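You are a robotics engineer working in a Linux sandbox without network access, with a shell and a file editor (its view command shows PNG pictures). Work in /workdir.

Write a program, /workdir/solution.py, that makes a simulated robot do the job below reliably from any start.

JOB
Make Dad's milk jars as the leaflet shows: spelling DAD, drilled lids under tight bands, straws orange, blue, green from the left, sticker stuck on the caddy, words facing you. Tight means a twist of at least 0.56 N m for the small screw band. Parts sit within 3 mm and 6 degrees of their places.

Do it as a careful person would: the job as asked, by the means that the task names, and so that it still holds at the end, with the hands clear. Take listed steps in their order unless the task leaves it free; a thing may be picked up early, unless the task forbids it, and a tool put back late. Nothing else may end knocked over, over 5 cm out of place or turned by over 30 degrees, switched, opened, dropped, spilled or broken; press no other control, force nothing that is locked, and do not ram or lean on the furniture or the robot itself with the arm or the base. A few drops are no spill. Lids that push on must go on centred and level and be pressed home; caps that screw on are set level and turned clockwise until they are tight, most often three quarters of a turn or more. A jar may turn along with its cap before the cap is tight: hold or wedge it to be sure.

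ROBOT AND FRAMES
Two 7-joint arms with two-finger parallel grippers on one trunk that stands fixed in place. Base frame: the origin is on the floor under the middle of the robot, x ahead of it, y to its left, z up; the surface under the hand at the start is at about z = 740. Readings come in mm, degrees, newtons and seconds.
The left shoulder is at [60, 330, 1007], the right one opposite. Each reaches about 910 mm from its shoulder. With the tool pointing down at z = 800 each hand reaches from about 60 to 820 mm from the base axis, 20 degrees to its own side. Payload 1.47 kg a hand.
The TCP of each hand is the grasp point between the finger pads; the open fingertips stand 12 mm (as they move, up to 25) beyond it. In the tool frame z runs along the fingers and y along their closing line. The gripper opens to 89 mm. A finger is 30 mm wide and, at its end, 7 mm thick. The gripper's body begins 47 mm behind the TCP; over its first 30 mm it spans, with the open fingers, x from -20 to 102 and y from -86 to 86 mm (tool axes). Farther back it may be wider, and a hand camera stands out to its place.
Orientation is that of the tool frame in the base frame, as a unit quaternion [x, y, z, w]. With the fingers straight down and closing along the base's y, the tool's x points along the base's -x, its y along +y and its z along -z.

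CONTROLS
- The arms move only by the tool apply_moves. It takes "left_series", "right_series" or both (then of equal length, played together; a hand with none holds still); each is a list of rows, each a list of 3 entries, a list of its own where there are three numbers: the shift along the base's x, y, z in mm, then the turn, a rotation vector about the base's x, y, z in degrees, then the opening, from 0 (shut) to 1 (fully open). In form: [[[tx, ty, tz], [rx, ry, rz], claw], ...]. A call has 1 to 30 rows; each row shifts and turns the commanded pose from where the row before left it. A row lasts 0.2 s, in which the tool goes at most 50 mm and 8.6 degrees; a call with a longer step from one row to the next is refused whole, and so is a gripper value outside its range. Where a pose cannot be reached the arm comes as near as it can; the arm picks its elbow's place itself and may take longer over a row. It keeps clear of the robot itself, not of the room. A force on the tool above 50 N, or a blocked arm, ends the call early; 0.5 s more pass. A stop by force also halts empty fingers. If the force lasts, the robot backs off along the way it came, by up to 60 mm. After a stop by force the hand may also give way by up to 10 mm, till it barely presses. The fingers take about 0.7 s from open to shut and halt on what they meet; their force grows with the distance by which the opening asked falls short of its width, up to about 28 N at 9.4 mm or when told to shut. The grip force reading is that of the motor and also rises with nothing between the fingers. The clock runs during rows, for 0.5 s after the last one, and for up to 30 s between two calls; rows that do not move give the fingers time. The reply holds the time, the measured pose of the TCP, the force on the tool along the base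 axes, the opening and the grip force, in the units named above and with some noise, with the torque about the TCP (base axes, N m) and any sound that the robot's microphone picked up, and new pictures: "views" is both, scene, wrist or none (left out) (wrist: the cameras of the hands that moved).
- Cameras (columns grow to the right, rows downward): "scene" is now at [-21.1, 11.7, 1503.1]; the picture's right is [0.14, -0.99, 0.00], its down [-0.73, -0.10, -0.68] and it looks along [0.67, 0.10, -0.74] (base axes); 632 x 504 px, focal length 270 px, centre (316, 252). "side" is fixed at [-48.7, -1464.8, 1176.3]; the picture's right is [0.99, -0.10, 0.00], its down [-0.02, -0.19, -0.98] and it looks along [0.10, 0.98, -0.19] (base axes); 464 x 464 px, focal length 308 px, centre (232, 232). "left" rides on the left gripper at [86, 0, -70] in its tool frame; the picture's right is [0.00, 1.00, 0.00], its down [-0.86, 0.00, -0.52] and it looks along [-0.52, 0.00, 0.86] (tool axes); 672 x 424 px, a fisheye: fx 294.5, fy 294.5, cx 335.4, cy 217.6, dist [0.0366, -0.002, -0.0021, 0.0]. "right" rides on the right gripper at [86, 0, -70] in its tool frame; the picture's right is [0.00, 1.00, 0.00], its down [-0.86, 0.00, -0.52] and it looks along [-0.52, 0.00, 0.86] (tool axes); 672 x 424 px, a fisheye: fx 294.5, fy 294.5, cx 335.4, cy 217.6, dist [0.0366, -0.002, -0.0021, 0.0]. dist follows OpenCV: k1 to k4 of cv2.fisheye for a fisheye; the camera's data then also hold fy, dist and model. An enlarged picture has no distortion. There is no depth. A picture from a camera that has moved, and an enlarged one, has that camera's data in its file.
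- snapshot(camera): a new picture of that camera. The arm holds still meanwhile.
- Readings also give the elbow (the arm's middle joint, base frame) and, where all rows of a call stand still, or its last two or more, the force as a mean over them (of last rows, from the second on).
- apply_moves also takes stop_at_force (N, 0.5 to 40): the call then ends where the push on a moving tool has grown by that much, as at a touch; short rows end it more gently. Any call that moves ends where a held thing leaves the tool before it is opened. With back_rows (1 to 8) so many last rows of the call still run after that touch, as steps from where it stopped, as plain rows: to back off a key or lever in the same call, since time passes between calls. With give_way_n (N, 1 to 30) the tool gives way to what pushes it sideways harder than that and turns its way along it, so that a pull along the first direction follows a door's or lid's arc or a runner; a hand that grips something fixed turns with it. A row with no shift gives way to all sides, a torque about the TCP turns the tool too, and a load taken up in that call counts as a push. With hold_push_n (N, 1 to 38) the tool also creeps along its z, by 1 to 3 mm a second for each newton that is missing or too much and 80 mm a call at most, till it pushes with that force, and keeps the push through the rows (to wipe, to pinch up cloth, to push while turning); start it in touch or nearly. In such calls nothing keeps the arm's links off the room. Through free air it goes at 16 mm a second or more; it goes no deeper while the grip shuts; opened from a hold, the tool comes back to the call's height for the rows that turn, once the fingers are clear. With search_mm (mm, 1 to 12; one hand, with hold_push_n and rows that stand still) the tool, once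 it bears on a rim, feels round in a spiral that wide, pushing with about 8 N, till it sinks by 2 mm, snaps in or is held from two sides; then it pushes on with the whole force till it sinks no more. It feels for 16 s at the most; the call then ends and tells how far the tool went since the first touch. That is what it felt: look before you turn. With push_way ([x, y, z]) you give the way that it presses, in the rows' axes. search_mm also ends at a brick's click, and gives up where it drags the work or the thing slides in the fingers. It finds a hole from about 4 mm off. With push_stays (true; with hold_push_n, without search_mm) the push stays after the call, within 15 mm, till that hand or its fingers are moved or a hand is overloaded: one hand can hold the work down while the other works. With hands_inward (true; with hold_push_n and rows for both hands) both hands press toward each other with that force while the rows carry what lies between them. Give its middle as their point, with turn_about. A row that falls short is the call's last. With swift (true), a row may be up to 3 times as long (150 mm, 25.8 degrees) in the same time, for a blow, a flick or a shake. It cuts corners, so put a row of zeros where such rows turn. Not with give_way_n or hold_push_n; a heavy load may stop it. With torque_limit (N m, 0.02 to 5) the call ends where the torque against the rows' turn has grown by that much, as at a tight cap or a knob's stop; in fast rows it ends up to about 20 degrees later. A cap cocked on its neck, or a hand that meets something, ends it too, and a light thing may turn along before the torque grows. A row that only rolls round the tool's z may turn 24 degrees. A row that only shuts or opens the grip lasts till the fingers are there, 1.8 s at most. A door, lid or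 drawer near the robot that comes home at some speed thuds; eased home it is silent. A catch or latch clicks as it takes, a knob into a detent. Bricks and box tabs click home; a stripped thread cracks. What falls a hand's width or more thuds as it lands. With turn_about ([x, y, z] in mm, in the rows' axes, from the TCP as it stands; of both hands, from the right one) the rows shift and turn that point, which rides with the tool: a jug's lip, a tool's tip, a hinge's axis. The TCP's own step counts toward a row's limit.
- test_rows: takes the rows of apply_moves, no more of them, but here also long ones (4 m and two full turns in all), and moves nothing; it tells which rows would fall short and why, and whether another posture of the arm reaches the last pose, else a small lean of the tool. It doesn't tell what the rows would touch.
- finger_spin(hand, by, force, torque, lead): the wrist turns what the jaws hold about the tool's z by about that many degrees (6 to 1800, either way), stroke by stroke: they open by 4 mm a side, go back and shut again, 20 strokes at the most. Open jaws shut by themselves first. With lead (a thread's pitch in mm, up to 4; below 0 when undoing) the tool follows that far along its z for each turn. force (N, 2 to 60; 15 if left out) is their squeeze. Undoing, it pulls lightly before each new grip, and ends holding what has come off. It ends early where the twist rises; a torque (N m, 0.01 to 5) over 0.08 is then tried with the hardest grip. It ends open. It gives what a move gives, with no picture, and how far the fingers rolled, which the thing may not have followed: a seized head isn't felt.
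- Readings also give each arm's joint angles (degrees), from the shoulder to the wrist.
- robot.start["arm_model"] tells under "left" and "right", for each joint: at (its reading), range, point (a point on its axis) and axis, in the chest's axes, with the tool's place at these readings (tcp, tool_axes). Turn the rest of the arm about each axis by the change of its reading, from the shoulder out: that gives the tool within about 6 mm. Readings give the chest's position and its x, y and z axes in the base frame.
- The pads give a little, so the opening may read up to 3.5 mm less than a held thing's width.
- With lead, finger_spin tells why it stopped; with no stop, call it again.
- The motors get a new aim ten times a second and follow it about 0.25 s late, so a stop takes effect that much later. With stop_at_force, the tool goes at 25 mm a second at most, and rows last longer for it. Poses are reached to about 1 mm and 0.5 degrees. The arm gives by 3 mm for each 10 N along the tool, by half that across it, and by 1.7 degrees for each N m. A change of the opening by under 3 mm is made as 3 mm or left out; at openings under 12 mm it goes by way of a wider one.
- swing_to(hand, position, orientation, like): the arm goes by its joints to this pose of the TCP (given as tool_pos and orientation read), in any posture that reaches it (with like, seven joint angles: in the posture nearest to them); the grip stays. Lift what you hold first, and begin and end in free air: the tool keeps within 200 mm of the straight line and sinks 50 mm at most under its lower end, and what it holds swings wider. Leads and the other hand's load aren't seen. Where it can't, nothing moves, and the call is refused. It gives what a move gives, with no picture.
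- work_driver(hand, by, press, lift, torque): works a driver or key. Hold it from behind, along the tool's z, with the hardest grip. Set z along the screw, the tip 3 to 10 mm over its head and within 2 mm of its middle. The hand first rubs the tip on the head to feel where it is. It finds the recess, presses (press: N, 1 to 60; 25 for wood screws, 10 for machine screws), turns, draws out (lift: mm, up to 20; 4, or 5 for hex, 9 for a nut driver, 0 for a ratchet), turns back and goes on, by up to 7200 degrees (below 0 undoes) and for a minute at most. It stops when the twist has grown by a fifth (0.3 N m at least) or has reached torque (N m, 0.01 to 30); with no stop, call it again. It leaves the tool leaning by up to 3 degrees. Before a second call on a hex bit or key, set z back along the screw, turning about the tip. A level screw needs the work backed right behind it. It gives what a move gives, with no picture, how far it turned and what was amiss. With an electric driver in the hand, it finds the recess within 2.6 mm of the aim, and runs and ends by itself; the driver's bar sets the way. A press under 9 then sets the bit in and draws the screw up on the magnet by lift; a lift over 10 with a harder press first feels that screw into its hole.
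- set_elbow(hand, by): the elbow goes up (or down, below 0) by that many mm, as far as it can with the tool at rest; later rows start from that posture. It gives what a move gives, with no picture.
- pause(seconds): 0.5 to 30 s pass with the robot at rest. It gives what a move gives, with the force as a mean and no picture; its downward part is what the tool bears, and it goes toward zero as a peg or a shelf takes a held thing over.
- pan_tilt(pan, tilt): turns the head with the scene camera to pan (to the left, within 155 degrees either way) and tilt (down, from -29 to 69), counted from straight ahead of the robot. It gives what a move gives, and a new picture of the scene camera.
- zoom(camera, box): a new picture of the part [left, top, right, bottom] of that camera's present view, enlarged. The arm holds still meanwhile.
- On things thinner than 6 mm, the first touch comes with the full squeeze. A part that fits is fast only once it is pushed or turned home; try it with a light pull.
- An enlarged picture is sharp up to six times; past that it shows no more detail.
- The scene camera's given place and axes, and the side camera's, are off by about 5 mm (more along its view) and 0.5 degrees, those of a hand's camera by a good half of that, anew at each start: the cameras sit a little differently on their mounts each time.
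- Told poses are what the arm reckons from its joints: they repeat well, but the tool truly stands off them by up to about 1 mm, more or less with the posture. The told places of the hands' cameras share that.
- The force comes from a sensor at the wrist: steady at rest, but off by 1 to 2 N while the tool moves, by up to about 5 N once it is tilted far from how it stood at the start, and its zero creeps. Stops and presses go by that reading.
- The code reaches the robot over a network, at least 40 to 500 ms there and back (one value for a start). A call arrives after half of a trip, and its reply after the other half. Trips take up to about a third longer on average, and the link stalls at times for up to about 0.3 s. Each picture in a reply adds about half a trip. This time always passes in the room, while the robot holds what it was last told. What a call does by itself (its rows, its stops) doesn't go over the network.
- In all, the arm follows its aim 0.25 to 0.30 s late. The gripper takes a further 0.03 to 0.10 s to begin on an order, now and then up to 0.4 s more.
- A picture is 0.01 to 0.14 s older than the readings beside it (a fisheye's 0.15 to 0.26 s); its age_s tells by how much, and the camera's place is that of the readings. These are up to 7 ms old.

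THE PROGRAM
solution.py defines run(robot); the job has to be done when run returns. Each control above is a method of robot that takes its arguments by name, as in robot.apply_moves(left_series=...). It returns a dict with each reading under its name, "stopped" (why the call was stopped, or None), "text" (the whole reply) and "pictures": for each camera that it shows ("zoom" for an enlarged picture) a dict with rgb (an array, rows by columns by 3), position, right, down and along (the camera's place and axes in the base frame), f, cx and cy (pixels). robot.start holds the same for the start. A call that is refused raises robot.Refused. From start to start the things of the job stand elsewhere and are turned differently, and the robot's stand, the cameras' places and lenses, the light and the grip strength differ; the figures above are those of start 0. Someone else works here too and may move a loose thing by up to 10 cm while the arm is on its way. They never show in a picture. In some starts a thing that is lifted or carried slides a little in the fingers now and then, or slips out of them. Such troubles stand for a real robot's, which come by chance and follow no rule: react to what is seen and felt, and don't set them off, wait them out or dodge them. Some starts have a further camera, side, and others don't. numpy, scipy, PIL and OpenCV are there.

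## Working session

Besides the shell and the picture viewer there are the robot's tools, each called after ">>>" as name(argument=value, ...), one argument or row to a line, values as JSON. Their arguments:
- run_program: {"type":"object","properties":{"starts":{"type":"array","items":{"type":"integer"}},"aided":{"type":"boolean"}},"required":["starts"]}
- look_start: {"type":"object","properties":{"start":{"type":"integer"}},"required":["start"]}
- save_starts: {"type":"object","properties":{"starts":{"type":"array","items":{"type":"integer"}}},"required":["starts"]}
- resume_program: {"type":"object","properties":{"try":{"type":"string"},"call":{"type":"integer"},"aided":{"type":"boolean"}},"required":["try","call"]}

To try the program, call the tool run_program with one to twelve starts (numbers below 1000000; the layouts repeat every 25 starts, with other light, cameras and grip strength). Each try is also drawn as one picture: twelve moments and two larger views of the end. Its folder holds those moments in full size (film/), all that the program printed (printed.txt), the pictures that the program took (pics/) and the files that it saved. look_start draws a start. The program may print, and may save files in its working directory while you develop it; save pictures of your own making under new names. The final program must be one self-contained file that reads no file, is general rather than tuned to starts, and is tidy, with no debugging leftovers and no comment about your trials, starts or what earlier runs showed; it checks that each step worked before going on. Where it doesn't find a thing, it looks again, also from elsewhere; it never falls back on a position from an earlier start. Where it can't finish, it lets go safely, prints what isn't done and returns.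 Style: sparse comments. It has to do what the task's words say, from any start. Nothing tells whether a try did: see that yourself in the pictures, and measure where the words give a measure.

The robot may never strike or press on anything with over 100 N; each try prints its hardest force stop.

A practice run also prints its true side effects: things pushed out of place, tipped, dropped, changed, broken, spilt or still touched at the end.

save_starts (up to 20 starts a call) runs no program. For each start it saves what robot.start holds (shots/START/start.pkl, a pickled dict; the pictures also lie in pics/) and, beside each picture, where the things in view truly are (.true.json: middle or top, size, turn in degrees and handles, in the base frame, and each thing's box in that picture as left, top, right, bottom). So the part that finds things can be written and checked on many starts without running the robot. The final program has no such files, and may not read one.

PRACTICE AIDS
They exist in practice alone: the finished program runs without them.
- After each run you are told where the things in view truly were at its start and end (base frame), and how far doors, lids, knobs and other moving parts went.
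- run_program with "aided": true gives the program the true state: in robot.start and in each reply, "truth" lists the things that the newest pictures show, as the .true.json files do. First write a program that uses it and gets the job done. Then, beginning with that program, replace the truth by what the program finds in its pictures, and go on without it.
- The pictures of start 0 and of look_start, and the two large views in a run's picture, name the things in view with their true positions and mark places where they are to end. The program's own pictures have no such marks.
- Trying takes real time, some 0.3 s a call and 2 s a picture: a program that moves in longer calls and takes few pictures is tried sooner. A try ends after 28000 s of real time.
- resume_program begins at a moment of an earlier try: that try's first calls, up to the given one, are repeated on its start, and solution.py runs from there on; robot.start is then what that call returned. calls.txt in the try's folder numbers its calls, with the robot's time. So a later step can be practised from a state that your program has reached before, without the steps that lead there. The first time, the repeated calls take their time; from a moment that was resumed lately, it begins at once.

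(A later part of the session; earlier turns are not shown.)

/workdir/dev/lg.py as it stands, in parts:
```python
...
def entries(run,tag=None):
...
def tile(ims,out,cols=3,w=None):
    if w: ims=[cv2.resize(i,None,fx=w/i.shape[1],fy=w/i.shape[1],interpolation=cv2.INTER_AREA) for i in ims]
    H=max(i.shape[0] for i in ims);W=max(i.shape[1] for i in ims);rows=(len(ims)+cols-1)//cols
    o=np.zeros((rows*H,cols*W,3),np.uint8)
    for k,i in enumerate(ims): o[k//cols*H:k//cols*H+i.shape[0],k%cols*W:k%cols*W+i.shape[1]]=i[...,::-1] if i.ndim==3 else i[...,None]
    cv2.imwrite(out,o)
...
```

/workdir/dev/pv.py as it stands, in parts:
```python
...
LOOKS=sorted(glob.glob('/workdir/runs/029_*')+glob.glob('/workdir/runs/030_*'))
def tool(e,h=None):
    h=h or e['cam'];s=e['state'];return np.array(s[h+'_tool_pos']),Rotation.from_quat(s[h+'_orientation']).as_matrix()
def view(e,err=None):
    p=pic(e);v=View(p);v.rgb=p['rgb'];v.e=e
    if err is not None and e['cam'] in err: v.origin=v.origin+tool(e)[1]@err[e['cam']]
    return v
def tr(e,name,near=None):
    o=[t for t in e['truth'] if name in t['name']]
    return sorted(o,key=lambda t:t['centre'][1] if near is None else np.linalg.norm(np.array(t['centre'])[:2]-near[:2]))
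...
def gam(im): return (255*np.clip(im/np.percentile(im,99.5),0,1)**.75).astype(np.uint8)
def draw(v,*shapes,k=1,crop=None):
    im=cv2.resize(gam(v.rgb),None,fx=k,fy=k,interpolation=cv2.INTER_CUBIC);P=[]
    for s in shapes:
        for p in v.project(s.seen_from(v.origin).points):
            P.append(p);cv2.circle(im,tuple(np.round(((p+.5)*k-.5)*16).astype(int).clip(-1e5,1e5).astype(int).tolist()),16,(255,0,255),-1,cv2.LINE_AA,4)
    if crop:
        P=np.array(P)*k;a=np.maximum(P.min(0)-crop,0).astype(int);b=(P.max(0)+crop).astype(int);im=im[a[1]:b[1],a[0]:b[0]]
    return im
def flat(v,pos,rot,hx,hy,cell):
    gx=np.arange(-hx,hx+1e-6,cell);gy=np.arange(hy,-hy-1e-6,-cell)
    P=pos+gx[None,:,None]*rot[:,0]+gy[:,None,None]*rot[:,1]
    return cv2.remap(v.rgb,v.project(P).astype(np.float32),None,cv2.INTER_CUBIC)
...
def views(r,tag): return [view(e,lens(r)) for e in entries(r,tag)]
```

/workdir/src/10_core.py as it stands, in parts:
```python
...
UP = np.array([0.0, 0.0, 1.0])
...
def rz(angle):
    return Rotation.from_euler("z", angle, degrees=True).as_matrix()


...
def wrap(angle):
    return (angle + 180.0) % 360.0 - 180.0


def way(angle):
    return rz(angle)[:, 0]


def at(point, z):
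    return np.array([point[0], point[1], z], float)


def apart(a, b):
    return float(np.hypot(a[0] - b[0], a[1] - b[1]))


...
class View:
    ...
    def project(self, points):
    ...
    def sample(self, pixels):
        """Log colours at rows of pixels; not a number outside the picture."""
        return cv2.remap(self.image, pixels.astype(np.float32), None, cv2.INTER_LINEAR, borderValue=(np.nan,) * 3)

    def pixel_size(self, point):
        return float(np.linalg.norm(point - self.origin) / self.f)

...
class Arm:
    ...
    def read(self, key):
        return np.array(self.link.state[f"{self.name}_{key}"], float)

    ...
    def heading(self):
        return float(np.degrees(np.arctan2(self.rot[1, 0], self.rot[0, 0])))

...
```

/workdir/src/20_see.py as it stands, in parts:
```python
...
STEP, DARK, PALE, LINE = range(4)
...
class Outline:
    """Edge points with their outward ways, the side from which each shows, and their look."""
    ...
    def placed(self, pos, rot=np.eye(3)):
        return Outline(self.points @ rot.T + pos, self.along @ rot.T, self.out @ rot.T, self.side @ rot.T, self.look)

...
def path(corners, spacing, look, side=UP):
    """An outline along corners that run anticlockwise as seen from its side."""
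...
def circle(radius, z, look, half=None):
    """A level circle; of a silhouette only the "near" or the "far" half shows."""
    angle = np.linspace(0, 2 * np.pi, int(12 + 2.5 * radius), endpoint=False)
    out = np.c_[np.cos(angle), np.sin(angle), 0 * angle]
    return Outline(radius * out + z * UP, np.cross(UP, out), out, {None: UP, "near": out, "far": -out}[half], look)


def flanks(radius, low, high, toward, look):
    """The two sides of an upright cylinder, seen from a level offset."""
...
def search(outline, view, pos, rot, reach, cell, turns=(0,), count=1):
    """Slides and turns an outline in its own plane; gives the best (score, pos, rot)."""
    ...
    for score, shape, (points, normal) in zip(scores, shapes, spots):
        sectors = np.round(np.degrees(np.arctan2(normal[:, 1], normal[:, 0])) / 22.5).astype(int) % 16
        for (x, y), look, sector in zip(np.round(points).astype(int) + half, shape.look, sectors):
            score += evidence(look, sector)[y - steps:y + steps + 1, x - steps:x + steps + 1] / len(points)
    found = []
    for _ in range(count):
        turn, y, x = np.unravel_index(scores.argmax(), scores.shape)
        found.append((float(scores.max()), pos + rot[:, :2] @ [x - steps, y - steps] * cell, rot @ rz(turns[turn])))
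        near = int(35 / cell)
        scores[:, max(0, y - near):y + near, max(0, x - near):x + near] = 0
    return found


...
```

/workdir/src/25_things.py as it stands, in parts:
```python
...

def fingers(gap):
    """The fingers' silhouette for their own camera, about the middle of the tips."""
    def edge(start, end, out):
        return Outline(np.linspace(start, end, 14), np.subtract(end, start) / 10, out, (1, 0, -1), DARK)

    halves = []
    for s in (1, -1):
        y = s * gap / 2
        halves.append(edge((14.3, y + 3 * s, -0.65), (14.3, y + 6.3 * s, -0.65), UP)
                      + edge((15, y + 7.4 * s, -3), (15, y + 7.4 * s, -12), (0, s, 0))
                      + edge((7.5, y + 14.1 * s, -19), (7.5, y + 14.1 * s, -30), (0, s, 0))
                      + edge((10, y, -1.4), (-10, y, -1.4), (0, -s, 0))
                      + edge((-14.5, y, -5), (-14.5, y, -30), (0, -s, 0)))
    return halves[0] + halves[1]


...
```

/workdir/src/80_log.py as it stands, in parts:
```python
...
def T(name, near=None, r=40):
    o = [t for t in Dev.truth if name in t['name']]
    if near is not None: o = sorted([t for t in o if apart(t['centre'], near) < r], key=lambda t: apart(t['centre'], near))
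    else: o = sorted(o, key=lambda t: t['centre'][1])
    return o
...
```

View /workdir/pics/m.png

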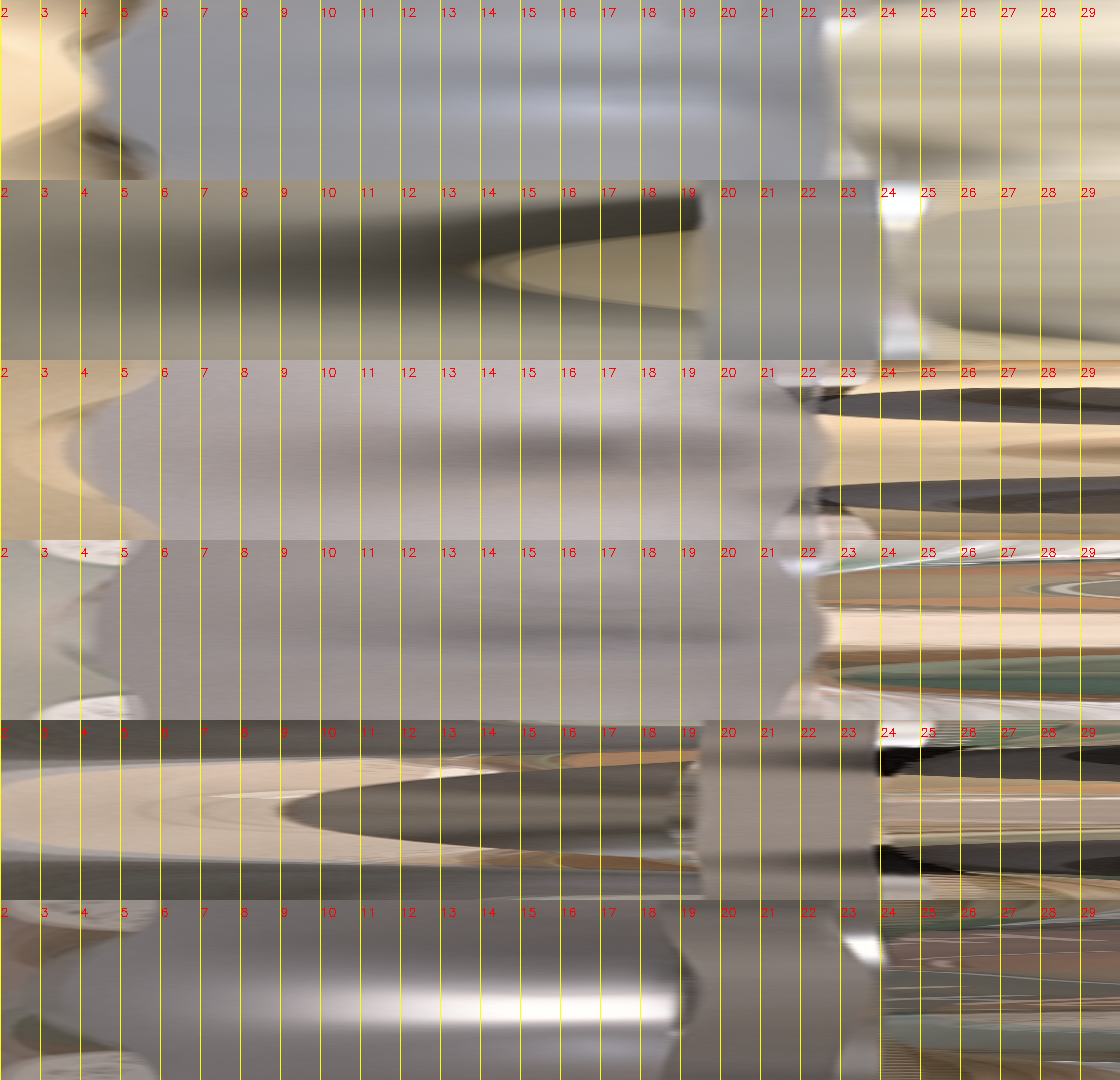

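```bash
cd /workdir && cat > dev/t4.py <<'E'
exec(open('/workdir/dev/pv.py').read())
I=np.eye(3);ims=[]
for r in ['022_start10','022_start6']:
    for v in views(r,'mouth'):
        t=tr(v.e,'mason',tool(v.e)[0])[0];J=at(t['centre'],t['foot_top_z'][0])
        ims.append(draw(v,circle(23,95,STEP).placed(J),circle(24,59,STEP).placed(J)))
for r in LOOKS[:5]:
    v=views(r,'jar_over')[0]
    t=tr(v.e,'mason',tool(v.e)[0])[0];J=at(t['centre'],t['foot_top_z'][0])
    ims.append(draw(v,circle(23,95,STEP).placed(J),circle(24,59,STEP).placed(J),crop=50))
tile(ims[:6],'pics/m.png',3,530)
E
time python3 dev/t4.py
```

```text
real	0m14.261s
user	0m12.789s
sys	0m1.951s
```

View /workdir/pics/m.png

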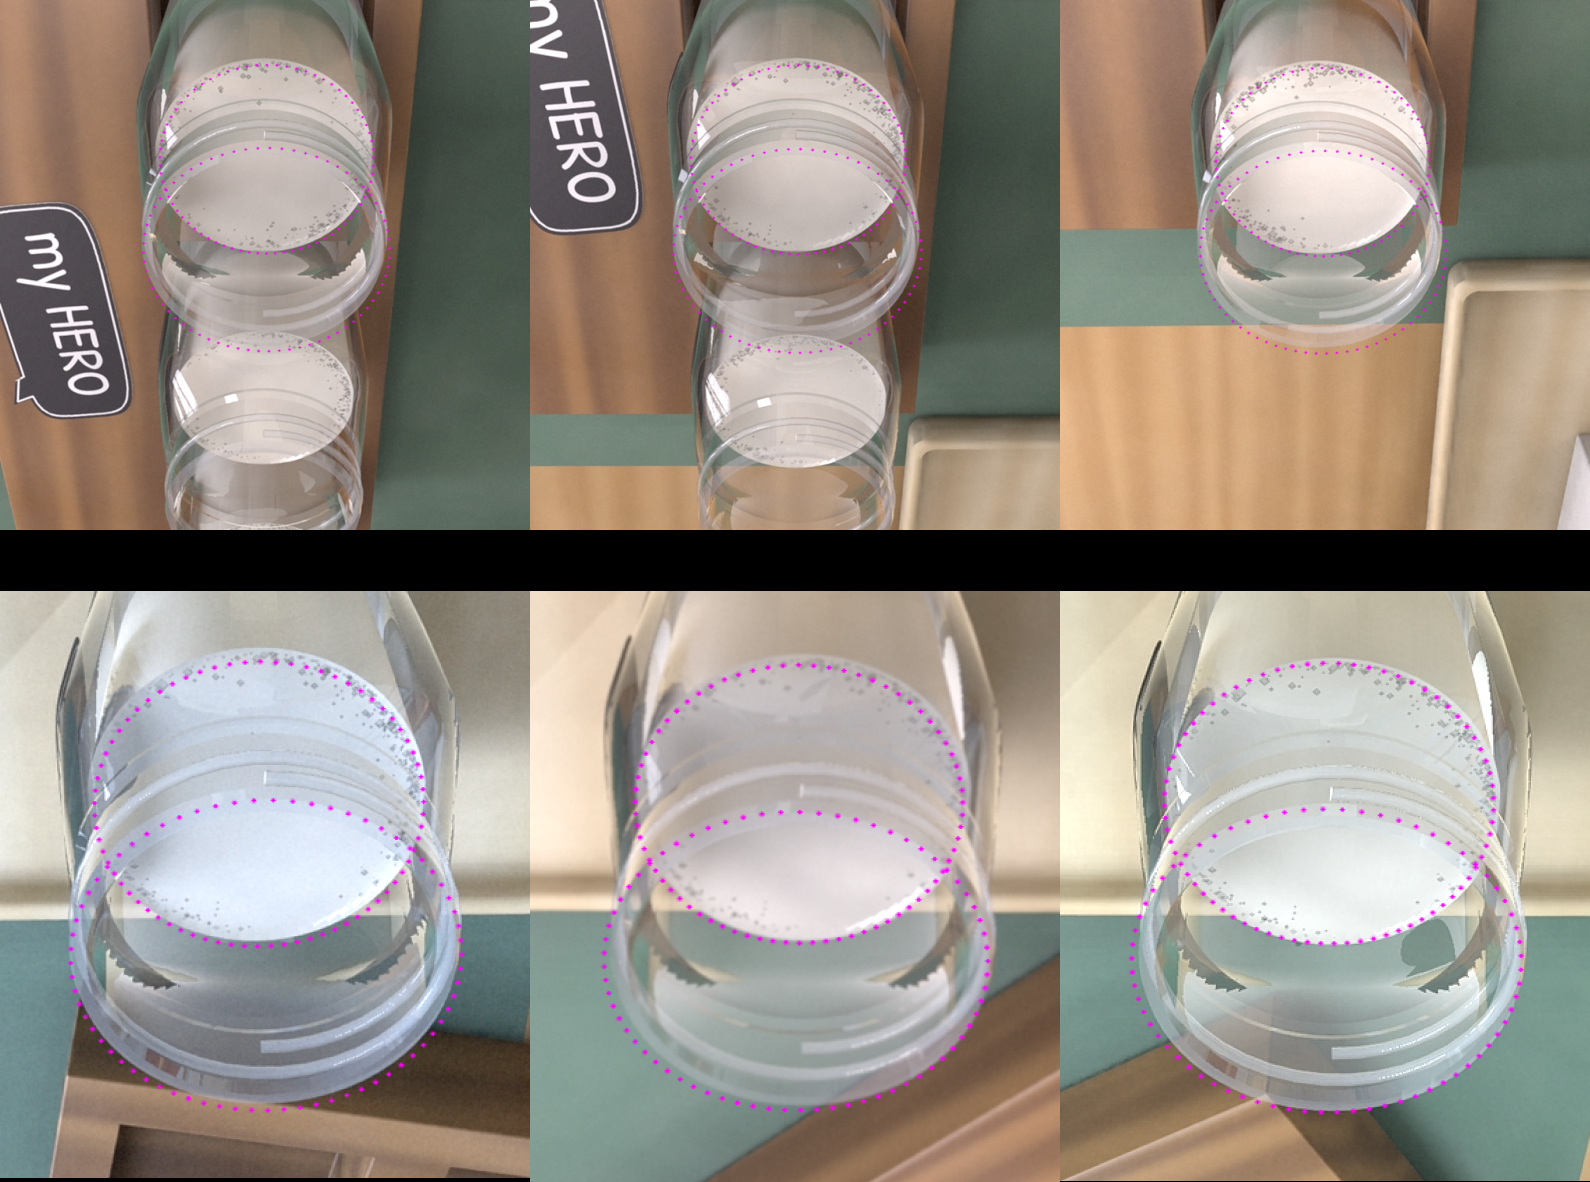

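```bash
cd /workdir && cat > dev/t4.py <<'E'
exec(open('/workdir/dev/pv.py').read())
def face(n): return np.c_[way(n+90),UP,way(n)]
def body(a,b,n,m=200):
    t=np.linspace(0,2*np.pi,m)
    return np.c_[a*np.sign(np.cos(t))*abs(np.cos(t))**(2/n),b*np.sign(np.sin(t))*abs(np.sin(t))**(2/n)]
out=[]
for i,a in((0,18),(1,16)):
  ims=[];D=[]
  for r in LOOKS:
    for v in views(r,'jar%d'%i):
        t=tr(v.e,'mason',tool(v.e)[0])[0];J=at(t['centre'],t['foot_top_z'][0]);n=t['yaw']-90
        O=path(body(a-1.2,16.3,5),2,LINE);F=face(n);c=J+27.2*way(n)+43*UP
        s0,p,_=search(O,v,c,F,10,.5)[0]
        s,p,R=fit(O,[v],p,F,(3,3,3,0,3,0),.6);D.append(np.r_[s0,s,F.T@(p-c),wrap(np.degrees(np.arctan2(R[1,2],R[0,2]))-n)])
        ims.append(gam(flat(v,p,R,24,24,1/16)))
  print(np.mean(D,0),np.std(D,0))
  im=np.mean(ims,0).astype(np.uint8)
  for x in range(-20,21,5): cv2.line(im,(384+16*x,0),(384+16*x,900),(255,255,0) if x%10==0 else (90,120,0),1);cv2.putText(im,str(x),(386+16*x,12),0,.45,(255,0,0))
  for y in range(-20,21,5): cv2.line(im,(0,384-16*y),(1600,384-16*y),(255,255,0) if y%10==0 else (90,120,0),1);cv2.putText(im,str(y),(0,382-16*y),0,.45,(255,0,0))
  for p in O.points: cv2.circle(im,(int(round(384+16*p[0])),int(round(384-16*p[1]))),2,(255,0,255),-1)
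  out.append(im)
ims=[]
for r in LOOKS[:4]:
    for v in views(r,'straw'):
        t=tr(v.e,'straw',tool(v.e)[0])[0];X=at(t['centre'],825);n=np.degrees(np.arctan2(*(v.origin-X)[1::-1]))
        im=gam(flat(v,X+3.5*way(n),face(n),12.6,76.8,.2))
        for y in range(-70,71,10): cv2.line(im,(0,384-5*y),(8,384-5*y),(255,255,0),1)
        ims.append(im)
        z=np.arange(790,890,.5);c=v.sample(v.project(at(X,0)+3.5*way(n)+z[None,:,None]*UP))[0];c=c-c.mean(0)
        per=np.arange(8,30,.05);A=np.exp(2j*np.pi*z/per[:,None])@c/len(z);k=np.linalg.norm(A,axis=1).argmax();print(per[k],abs(A[k]))
out+=[np.hstack(ims[:6]),np.hstack(ims[6:])]
tile(out,'pics/m.png',2)
E
time python3 dev/t4.py
```

```text
[ 0.41  0.58  0.85  0.94 -0.47  0.  ] [0.1  0.06 0.81 1.79 0.54 0.41]
[ 0.36  0.59  0.86  0.88 -0.67  0.11] [0.08 0.08 1.1  1.35 0.49 0.48]
18.950000000000156 [0.03 0.21 0.5 ]
18.800000000000153 [0.28 0.13 0.24]
18.950000000000156 [0.34 0.2  0.06]
18.750000000000153 [0.03 0.2  0.45]
18.700000000000152 [0.31 0.19 0.07]
18.800000000000153 [0.31 0.19 0.07]
18.750000000000153 [0.03 0.21 0.49]
18.45000000000015 [0.23 0.11 0.22]
18.750000000000153 [0.33 0.2  0.07]
18.800000000000153 [0.03 0.21 0.5 ]
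18.750000000000153 [0.29 0.13 0.25]
18.750000000000153 [0.32 0.2  0.08]
real	0m24.149s
user	0m24.101s
sys	0m2.826s
```

View /workdir/pics/m.png

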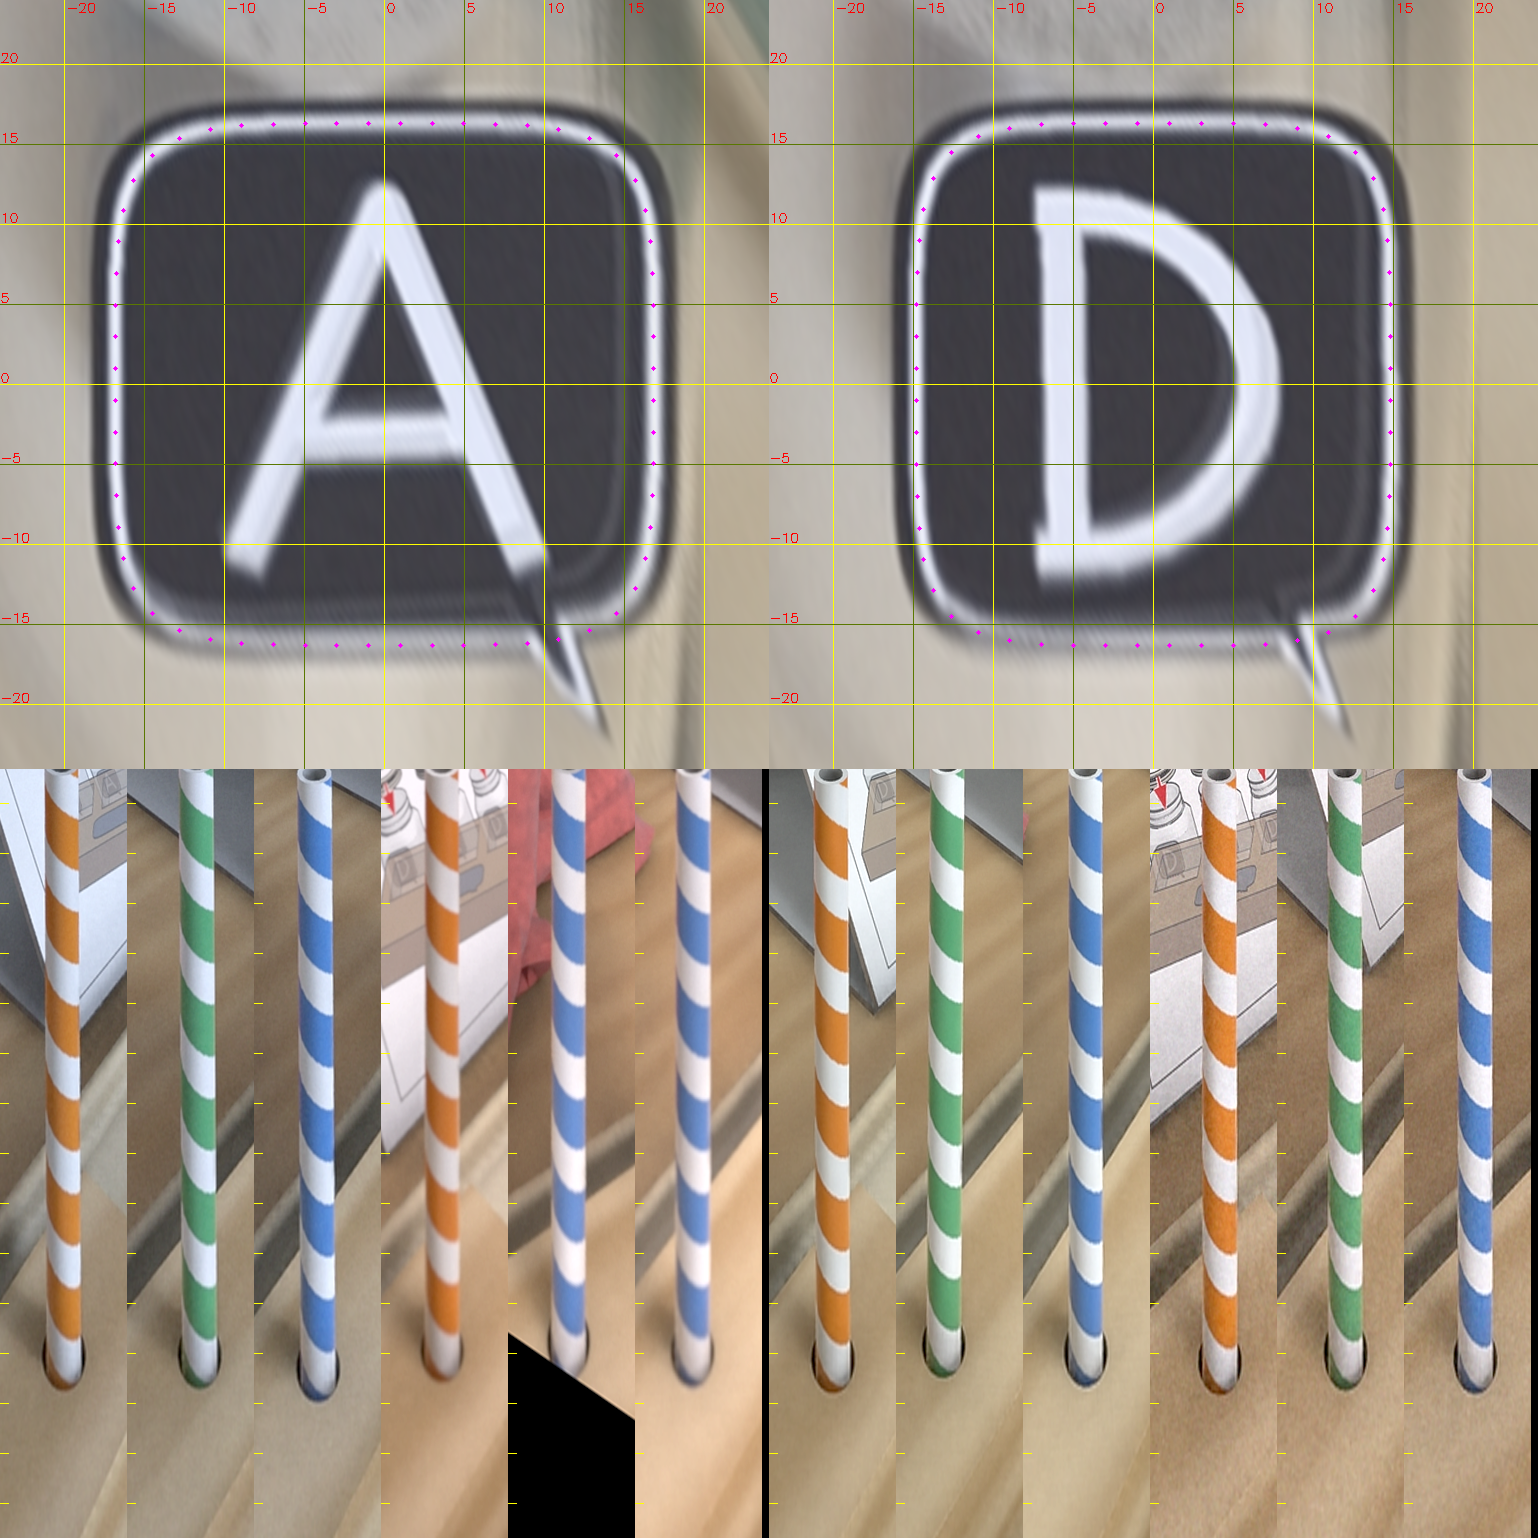

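```bash
cd /workdir
python3 - <<'E'
s=open('/workdir/src/25_things.py').read()
fing=s[s.index('def fingers(gap)'):]
new='''

# ---------------------------------------------------------------- the things

def box(x0, y0, x1, y1, spacing):
    return path([(x0, y0), (x1, y0), (x1, y1), (x0, y1), (x0, y0)], spacing, STEP)


def bubble(half_width, half_height, look):
    angle = np.linspace(0, 2 * np.pi, 121)
    ring = np.c_[np.cos(angle), np.sin(angle)]
    return path(np.sign(ring) * np.abs(ring) ** 0.4 * (half_width, half_height), 2.5, look)


def stroke(corners, width):
    """Both edges of a white stroke on black."""
    line = path(corners, 2, DARK)
    left, right = (Outline(line.points - way_in * width / 2, line.along, way_in, UP, DARK)
                   for way_in in (line.out, -line.out))
    return left + right


def facing(angle):
    """The frame of an upright sheet whose face looks toward a heading."""
    return np.c_[way(angle + 90), UP, way(angle)]


# The caddy's x points from its deck to its pockets; its origin is on its top.
CADDY_TOP, DECK, POCKET_ROW, POCKETS = 774.0, -34.0, 26.0, (74.0, 0.0, -74.0)
CADDY = functools.reduce(Outline.__add__, [box(-2.25, y - 28.25, 54.25, y + 28.25, 4) for y in POCKETS],
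                         box(-66, -115, 66, 115, 6))

# The sticker's x runs along its words.
STICKER_TOP = 786.5
STICKER_EDGE = bubble(42.3, 18.05, DARK)
STICKER_WORDS = (stroke([(-4.2, -2), (-4.2, 9)], 1.6) + stroke([(1.7, -2), (1.7, 9)], 1.6)
                 + stroke([(-12.4, 5), (-16.4, -8.5)], 1.6) + stroke([(13.7, -2), (13.7, 8)], 1.6))
STICKER = bubble(40.6, 16.75, LINE) + STICKER_WORDS

# A jar's origin is under its middle; its x looks out of its label.
JAR_HEIGHT, LABEL_PLACE = 95.0, np.array([26.7, 0.0, 44.0])
MILK = circle(24, 59, STEP)
JAR = MILK + circle(24, 59, PALE, "far") + circle(22.5, JAR_HEIGHT, STEP, "far")
LABELS = {"A": bubble(18.2, 17.4, DARK) + stroke([(-8.7, -10.5), (-1.2, 8)], 2.7) + stroke([(8.7, -10.5), (1.2, 8)], 2.7),
          "D": bubble(16.3, 17.4, DARK) + stroke([(-5.5, -9), (-5.5, 9)], 2.7)
          + stroke([(-2, -10.3), (2.5, -8.2), (5.5, -4.5), (6.6, 0), (5.7, 4.7), (2.6, 8.8), (-2, 10.8)], 2.7)}

# Lids and bands have their origin on their top.
HOLE = circle(4.9, -1.3, STEP, "near") + circle(4.9, -2.8, STEP, "far")
LID = circle(22.7, 0, STEP, "far") + circle(22.7, -2.6, STEP, "near") + HOLE
BAND = circle(19.45, 0, STEP) + circle(24.05, 0, STEP)

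# A straw's origin is its lower end. Its colour is known by how red, green and blue swing along its stripes.
STRAW_LENGTH, STRAW_RADIUS, STRIPE = 150.0, 3.5, 18.75
STRAW_COLOURS = {"orange": (0.06, 0.39, 0.92), "blue": (0.84, 0.51, 0.18), "green": (0.72, 0.33, 0.61)}


def stripes(view, feet, colour, low, high):
    """How well upright lines over these points show a straw of this colour between two heights."""
    heights = np.arange(low, high, 2.5)
    tones = view.sample(view.project(feet[:, None] + heights[:, None] * UP))
    swing = np.exp(2j * np.pi * heights / STRIPE) @ (tones - tones.mean(axis=1, keepdims=True)) / len(heights)
    matched = np.abs(swing @ STRAW_COLOURS[colour])
    return np.nan_to_num(matched - 3 * np.sqrt(np.abs(np.sum(np.abs(swing) ** 2, axis=1) - matched ** 2)))


def search_straw(view, foot, colour, reach, cell):
    steps = np.arange(-reach, reach, cell)
    rows = [foot + np.c_[np.full_like(steps, x), steps, 0 * steps] for x in steps[::2]]
    scores = np.concatenate([stripes(view, row, colour, 33, 148) for row in rows])
    return float(scores.max()), np.concatenate(rows)[scores.argmax()]


def read_label(view, foot):
    """The best (score, letter, frame) for the label of the jar that stands here."""
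    toward = np.degrees(np.arctan2(*(view.origin - foot)[1::-1]))
    hits = []
    for letter, label in LABELS.items():
        _, pos, frame = max((search(label, view, foot + rz(angle) @ LABEL_PLACE, facing(angle), 12, 0.7)[0]
                             for angle in toward + np.arange(-54, 55, 6)), key=lambda hit: hit[0])
        score, _, frame = fit(label, [view], pos, frame, (3, 3, 3, 0, 5, 0))
        hits.append((score, letter, frame @ facing(0).T))
    return max(hits, key=lambda hit: hit[0])


'''
open('/workdir/src/25_things.py','w').write(new+fing)
E
cat > dev/t5.py <<'E'
exec(open('/workdir/dev/pv.py').read())
import time
I=np.eye(3)
def rank(hits,T,tol=30):
    return ' '.join(('%.2f'%s)+('*%d'%min(apart(p,t['centre']) for t in T) if min(apart(p,t['centre']) for t in T)<tol else '') for s,p,*_ in hits)
for r in LOOKS:
    V=views(r,'survey');M=[np.array([630,y,0.]) for y in(330,0,-330)]
    TR={}
    for v in V:
        for t in v.e['truth']: TR[(t['name'],tuple(t['centre']))]=t
    def TT(n): return [t for t in TR.values() if n in t['name']]
    print(r[-3:],V[0].image.shape,V[0].pixel_size(M[0]+760*UP))
    for name,O,z,turns,cell in(('sticker',lambda v,m:STICKER_EDGE,786.5,range(-135,-44,6),1.5),
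        ('mason',lambda v,m:circle(24,59,PALE,'far')+flanks(24,12,55,v.origin-m,PALE)+circle(24,7,PALE,'near'),746,(0,),1.5),
        ('drilled',lambda v,m:circle(22.7,-1,PALE)+circle(22.7,-1,DARK),761,(0,),1.5),('band',lambda v,m:circle(24.05,0,PALE)+circle(19.45,0,STEP),760,(0,),1.2)):
        t0=time.time();hits=[]
        for v,m in zip(V,M): hits+=search(O(v,m),v,at(m,z),I,230,cell,list(turns),4)
        hits.sort(key=lambda h:-h[0]);print('  ',name,'%.1fs'%(time.time()-t0),rank(hits[:6],TT(name)))
    t0=time.time()
    for c in STRAW_COLOURS:
        hits=sorted([search_straw(v,at(m,750),c,230,2.) for v,m in zip(V,M)],key=lambda h:-h[0]);print('  ',c,rank(hits,TT('straw')),end='')
    print(' %.1fs'%(time.time()-t0))
E
time python3 dev/t5.py
```

```text
104 (504, 632, 3) 1.046428506170626
   sticker 1.0s 0.84*12 0.56 0.48 0.45 0.45 0.44
   mason 0.6s 0.64*17 0.58*12 0.50*11 0.50 0.39 0.39
   drilled 0.9s 0.59*13 0.54*13 0.52*13 0.52*13 0.48 0.41
   band 1.6s 0.83*13 0.83*12 0.82*12 0.82*13 0.67 0.65
   orange 0.43*12 0.04 0.04   blue 0.32*14 0.04 0.03   green 0.34*18 0.05 0.02 0.9s
112 (504, 632, 3) 1.0464056753355118
   sticker 0.9s 0.86*9 0.57 0.51 0.48 0.45 0.45
   mason 0.7s 0.59*18 0.52*9 0.52*5 0.48 0.45 0.44
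   drilled 1.1s 0.60*9 0.58*8 0.56*9 0.48 0.48 0.47
   band 1.5s 0.83*9 0.82*9 0.81*8 0.67 0.52 0.51
   orange 0.43*7 0.40*6 0.04   blue 0.30*6 0.03 0.03   green 0.35*11 0.04 0.04 0.9s
102 (504, 632, 3) 1.046081527569907
   sticker 0.9s 0.84*2 0.57 0.48*15 0.46 0.45 0.45
   mason 0.7s 0.63*6 0.60*8 0.56 0.55*9 0.45 0.41
   drilled 1.1s 0.52*4 0.49*4 0.48 0.47*4 0.46*4 0.42
   band 1.4s 0.82*5 0.81*5 0.81*6 0.80*5 0.66 0.66
   orange 0.44*5 0.04 0.04   blue 0.30*7 0.03 0.03   green 0.35*1 0.03 0.02 0.9s
105 (504, 632, 3) 1.0465682788925648
   sticker 0.9s 0.85*6 0.57 0.45 0.45 0.44 0.44
   mason 0.7s 0.62*12 0.58 0.56*9 0.54*29 0.50*8 0.50
   drilled 0.8s 0.46 0.45 0.44*7 0.44*7 0.44*8 0.42
   band 1.4s 0.86*6 0.85*7 0.85*8 0.85*7 0.70 0.69
   orange 0.45*12 0.11 0.03   blue 0.31*17 0.04 0.03   green 0.35*7 0.04 0.03 0.9s
107 (504, 632, 3) 1.0460159191642324
   sticker 1.0s 0.84*17 0.56 0.45 0.44 0.44 0.44
   mason 0.6s 0.59*7 0.58 0.54*14 0.52 0.47*4 0.45
   drilled 0.8s 0.52*22 0.49 0.47*18 0.47*19 0.46*18 0.44
   band 1.5s 0.79*21 0.77*18 0.76*24 0.75*18 0.63 0.62
   orange 0.39*15 0.04 0.03   blue 0.31*12 0.04 0.03   green 0.33*12 0.03 0.03 1.0s
111 (504, 632, 3) 1.0453438037742364
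   sticker 1.1s 0.76*8 0.51 0.48 0.48 0.45 0.44
   mason 0.7s 0.64*7 0.58 0.55 0.54*10 0.52*17 0.40
   drilled 0.9s 0.52*11 0.48*10 0.48*7 0.48*8 0.46 0.41
   band 1.2s 0.84*11 0.83*10 0.83*13 0.83*10 0.71 0.70
   orange 0.38*8 0.04 0.04   blue 0.30*12 0.03 0.03   green 0.33*4 0.03 0.02 0.9s
113 (504, 632, 3) 1.045662577907344
   sticker 0.8s 0.80*4 0.54 0.54 0.53 0.45 0.45
   mason 0.9s 0.64*14 0.60*17 0.56 0.53*15 0.49*19 0.43
   drilled 0.9s 0.51*2 0.47*4 0.46 0.44*6 0.44*6 0.40
   band 1.6s 0.84*5 0.83*5 0.83*5 0.83*5 0.69 0.68
   orange 0.42*12 0.04 0.04   blue 0.29*14 0.03 0.03   green 0.35*9 0.03 0.02 0.9s
114 (504, 632, 3) 1.0459679451551054
   sticker 1.0s 0.77*15 0.52 0.50 0.49 0.45 0.45
   mason 0.6s 0.63*28 0.55*29 0.52 0.50*17 0.50*17 0.50
   drilled 0.8s 0.55*17 0.53*17 0.52*18 0.51*18 0.45 0.43
   band 1.5s 0.84*21 0.83*21 0.83*20 0.83*21 0.72 0.70
   orange 0.41 0.04 0.04   blue 0.29 0.05 0.03   green 0.34 0.03 0.03 0.8s
115 (504, 632, 3) 1.0460899222651028
   sticker 1.0s 0.77*7 0.54 0.48 0.48 0.47 0.46
   mason 0.6s 0.61*9 0.51 0.50*9 0.48 0.46 0.44
   drilled 0.9s 0.61*6 0.61*6 0.59*5 0.59*5 0.45 0.45
   band 1.4s 0.77*6 0.77*6 0.76*7 0.74*8 0.65 0.64
   orange 0.34*6 0.04 0.04   blue 0.31*12 0.04 0.03   green 0.33*5 0.04 0.03 0.9s
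118 (504, 632, 3) 1.0461446553802813
   sticker 0.8s 0.80*9 0.50 0.48 0.45 0.44 0.44
   mason 0.6s 0.61*12 0.58*9 0.56 0.49*20 0.48*9 0.45
   drilled 0.9s 0.63*11 0.60*10 0.58*13 0.57*11 0.45 0.44
   band 1.6s 0.79*10 0.79*11 0.78*10 0.77*11 0.68 0.67
   orange 0.38*9 0.05 0.04   blue 0.29*12 0.03 0.03   green 0.33*15 0.03 0.02 0.9s
119 (504, 632, 3) 1.045353905634702
   sticker 1.0s 0.85*13 0.55 0.55 0.45 0.44 0.44
   mason 0.8s 0.64*16 0.62*21 0.57*9 0.54 0.47 0.46
   drilled 1.1s 0.49*14 0.49 0.49 0.47*14 0.46 0.46
   band 1.6s 0.87*16 0.87*18 0.87*15 0.70 0.52 0.51
   orange 0.42*11 0.42*14 0.04   blue 0.30*13 0.05 0.03   green 0.34*10 0.04 0.03 0.9s
120 (504, 632, 3) 1.0457971767551384
   sticker 1.0s 0.81*5 0.81*5 0.52 0.52 0.48 0.47
   mason 0.6s 0.67*17 0.65*17 0.62*16 0.58 0.45 0.45
   drilled 0.9s 0.48 0.47 0.45*8 0.44*8 0.44*6 0.44*6
   band 1.5s 0.86*8 0.85*7 0.85*8 0.85*8 0.84*8 0.74
   orange 0.43*19 0.04 0.03   blue 0.29*23 0.04 0.02   green 0.32*12 0.05 0.04 0.9s
122 (504, 632, 3) 1.0461050721983247
   sticker 1.1s 0.81*3 0.55 0.45 0.44 0.44 0.44
   mason 0.5s 0.63*8 0.55*10 0.54 0.52 0.48 0.40
   drilled 0.9s 0.54*5 0.53*6 0.51*5 0.50*3 0.48 0.41
   band 1.5s 0.84*6 0.83*7 0.83*5 0.83*5 0.70 0.67
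   orange 0.41*12 0.05 0.04   blue 0.31*8 0.04 0.03   green 0.34*2 0.03 0.03 0.9s
124 (504, 632, 3) 1.045514407591414
   sticker 0.8s 0.82*1 0.54 0.44 0.44 0.44 0.43
   mason 0.5s 0.65*9 0.60*12 0.60*11 0.54 0.42 0.40
   drilled 0.8s 0.45*2 0.44*3 0.44*2 0.44*2 0.44 0.43
   band 1.7s 0.88*3 0.87*4 0.87*3 0.87*3 0.73 0.70
   orange 0.45*9 0.05 0.04   blue 0.32*8 0.03 0.02   green 0.34*2 0.04 0.02 0.8s
real	1m39.023s
user	1m31.745s
sys	0m11.532s
```

```bash
cd /workdir && cat > dev/t4.py <<'E'
exec(open('/workdir/dev/pv.py').read())
ims=[]
for r in [LOOKS[i] for i in (0,3,7,11)]:
    V=views(r,'survey')
    for v,m in((V[0],[600,300,780]),(V[2],[660,-280,760])):
        m=np.array(m,float);im=gam(flat(v,m,rz(-90),230,150,.8));ims.append(im)
        l=np.log(cv2.GaussianBlur(flat(v,m,rz(-90),230,150,.8).astype(np.float32),(0,0),1)+12);c=l[...,0]-l[...,2]
        if v is V[0] or 1: ims.append(np.repeat(np.clip((c-np.median(c))*400+160,0,255).astype(np.uint8)[...,None],3,2))
tile(ims,'pics/m.png',4,400)
E
time python3 dev/t4.py
```

```text
real	0m7.999s
user	0m8.085s
sys	0m0.938s
```

View /workdir/pics/m.png

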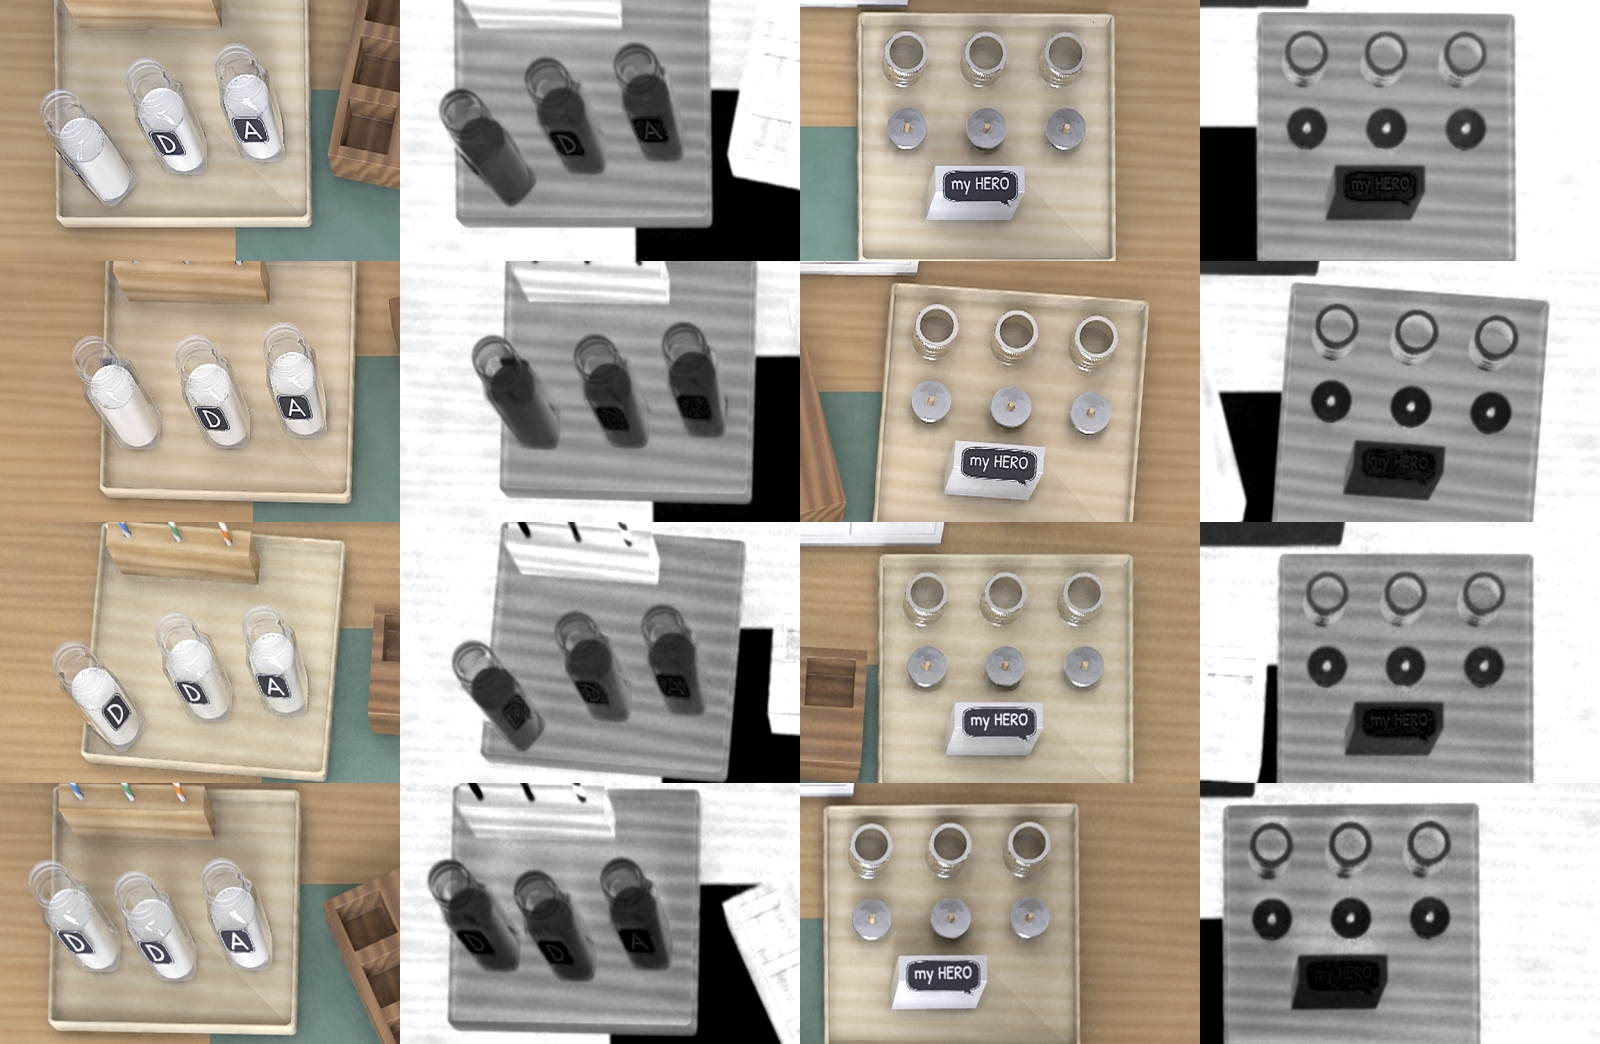

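```bash
cd /workdir && sed -i 's/near = int(35 \/ cell)/near = int(45 \/ cell)/' src/20_see.py && cat > dev/t5.py <<'E'
exec(open('/workdir/dev/pv.py').read())
import time
I=np.eye(3)
def rank(hits,T,tol=32):
    return ' '.join(('%.2f'%s)+('*%d'%min(apart(p,t['centre']) for t in T) if min(apart(p,t['centre']) for t in T)<tol else '(%d,%d)'%tuple(p[:2])) for s,p,*_ in hits)
C=[('mason',lambda v,m:circle(24,59,PALE,'far')+circle(22.5,95,PALE,'far')+flanks(24.5,12,60,v.origin-m,PALE)+circle(24,7,PALE,'near'),746,(0,),2.5),
   ('mason',lambda v,m:circle(24,59,PALE,'far')+circle(24,59,STEP,'far')+circle(22.5,95,PALE,'far')+flanks(24.5,12,60,v.origin-m,PALE)+circle(24,7,PALE,'near'),746,(0,),1.5),
   ('drilled',lambda v,m:circle(22.7,-1,PALE)+circle(22.7,-1,STEP)+circle(4.9,-1,STEP)+circle(4.9,-1,STEP),761,(0,),1.5)]
for name,O,z,turns,cell in C:
  for r in LOOKS:
    V=[view(e) for e in entries(r,'survey')];M=[np.array([630,y,0.]) for y in(330,0,-330)]
    TR={}
    for v in V:
        for t in v.e['truth']: TR[(t['name'],tuple(t['centre']))]=t
    def TT(n): return [t for t in TR.values() if n in t['name']]
    hits=[]
    for v,m in zip(V,M): hits+=search(O(v,m),v,at(m,z),I,230,cell,list(turns),4)
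    hits.sort(key=lambda h:-h[0]);H=[]
    for h in hits:
        if all(apart(h[1],k[1])>45 for k in H):H.append(h)
    print(r[-3:],name,rank(H[:5],TT(name)))
E
time python3 dev/t5.py
```

```text
104 mason 0.73*15 0.59*8 0.56*24 0.46(670,-175) 0.43(642,352)
112 mason 0.64*5 0.59*18 0.52*3 0.44(580,-335) 0.38(612,317)
102 mason 0.70*6 0.69*9 0.55*7 0.51(650,445) 0.45(655,-180)
105 mason 0.71*15 0.67*12 0.54(557,-117) 0.53*8 0.48(620,415)
107 mason 0.69*12 0.54(577,425) 0.53*16 0.48(632,317) 0.46(560,122)
111 mason 0.70*7 0.55*7 0.53*18 0.48(592,145) 0.47(660,-175)
113 mason 0.75*16 0.68*19 0.54*14 0.47(652,-200) 0.42(567,-245)
114 mason 0.70(560,297) 0.57*28 0.54(570,202) 0.50(542,130) 0.48(647,-200)
115 mason 0.64*9 0.51*8 0.50*14 0.49(587,425) 0.45(512,-97)
118 mason 0.71*14 0.64*8 0.49*13 0.44(445,-140) 0.43(640,322)
119 mason 0.74*14 0.61*21 0.57*9 0.42(642,340) 0.39(837,-370)
120 mason 0.77*18 0.69*18 0.66*16 0.50(657,-227) 0.49(657,-135)
122 mason 0.70*7 0.61*14 0.55*8 0.47(662,-185) 0.44(592,150)
124 mason 0.76*10 0.65*12 0.61*10 0.46(622,345) 0.40(637,-375)
104 mason 0.68*16 0.54*23 0.51*7 0.39(669,-175) 0.39(616,-175)
112 mason 0.56*19 0.56*8 0.48(636,232) 0.41(619,-451) 0.40(574,51)
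102 mason 0.66*5 0.64*10 0.49*6 0.39(603,-177) 0.38(688,-340)
105 mason 0.64*9 0.60*14 0.50*11 0.41(558,-117) 0.39(598,-270)
107 mason 0.58*9 0.52(579,427) 0.46*7 0.42(516,124) 0.41(712,-372)
111 mason 0.64*6 0.55*17 0.50(594,147) 0.49*4 0.39(612,-175)
113 mason 0.65*14 0.63*17 0.50*19 0.42(780,363) 0.42(652,-201)
114 mason 0.59(561,298) 0.57*26 0.51*18 0.41(579,130) 0.38(598,-262)
115 mason 0.60*8 0.51*11 0.48*7 0.38(601,-250) 0.38(594,-82)
118 mason 0.67*12 0.56*10 0.48*20 0.40(625,-193) 0.40(832,349)
119 mason 0.66*14 0.59*21 0.54*9 0.41(598,-337) 0.40(688,-342)
120 mason 0.71*17 0.60*17 0.60*15 0.42(522,171) 0.41(609,-229)
122 mason 0.64*6 0.56*11 0.52*7 0.42(594,148) 0.40(613,-184)
124 mason 0.68*7 0.61*12 0.53*10 0.43(492,429) 0.42(607,-162)
104 drilled 0.86*13 0.84*12 0.83*13 0.59(598,-235) 0.56(745,-169)
112 drilled 0.87*8 0.86*8 0.84*8 0.57(597,-354) 0.55(622,141)
102 drilled 0.86*4 0.84*4 0.82*4 0.60(730,-177) 0.56(582,-225)
105 drilled 0.88*7 0.86*8 0.86*7 0.59(732,-204) 0.58(577,-309)
107 drilled 0.84*18 0.81*17 0.80*21 0.57(598,-265) 0.53(748,-202)
111 drilled 0.86*10 0.85*12 0.84*9 0.59(738,-171) 0.54(594,-225)
113 drilled 0.87*4 0.84*6 0.84*5 0.59(730,-195) 0.57(583,-262)
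114 drilled 0.86*17 0.84*20 0.84*18 0.60(729,-286) 0.56(726,-195)
115 drilled 0.85*6 0.84*6 0.83*5 0.58(582,-241) 0.55(730,-183)
118 drilled 0.87*10 0.84*10 0.82*9 0.55(603,-304) 0.52(753,-190)
119 drilled 0.89*15 0.87*16 0.87*15 0.60(598,135) 0.58(580,-384)
120 drilled 0.89*6 0.85*7 0.84*8 0.62(739,-132) 0.57(741,-223)
122 drilled 0.87*5 0.85*6 0.84*5 0.59(595,-234) 0.54(741,-177)
124 drilled 0.90*3 0.87*3 0.87*3 0.58(732,-195) 0.54(541,445)
real	0m39.824s
user	0m37.727s
sys	0m4.572s
```

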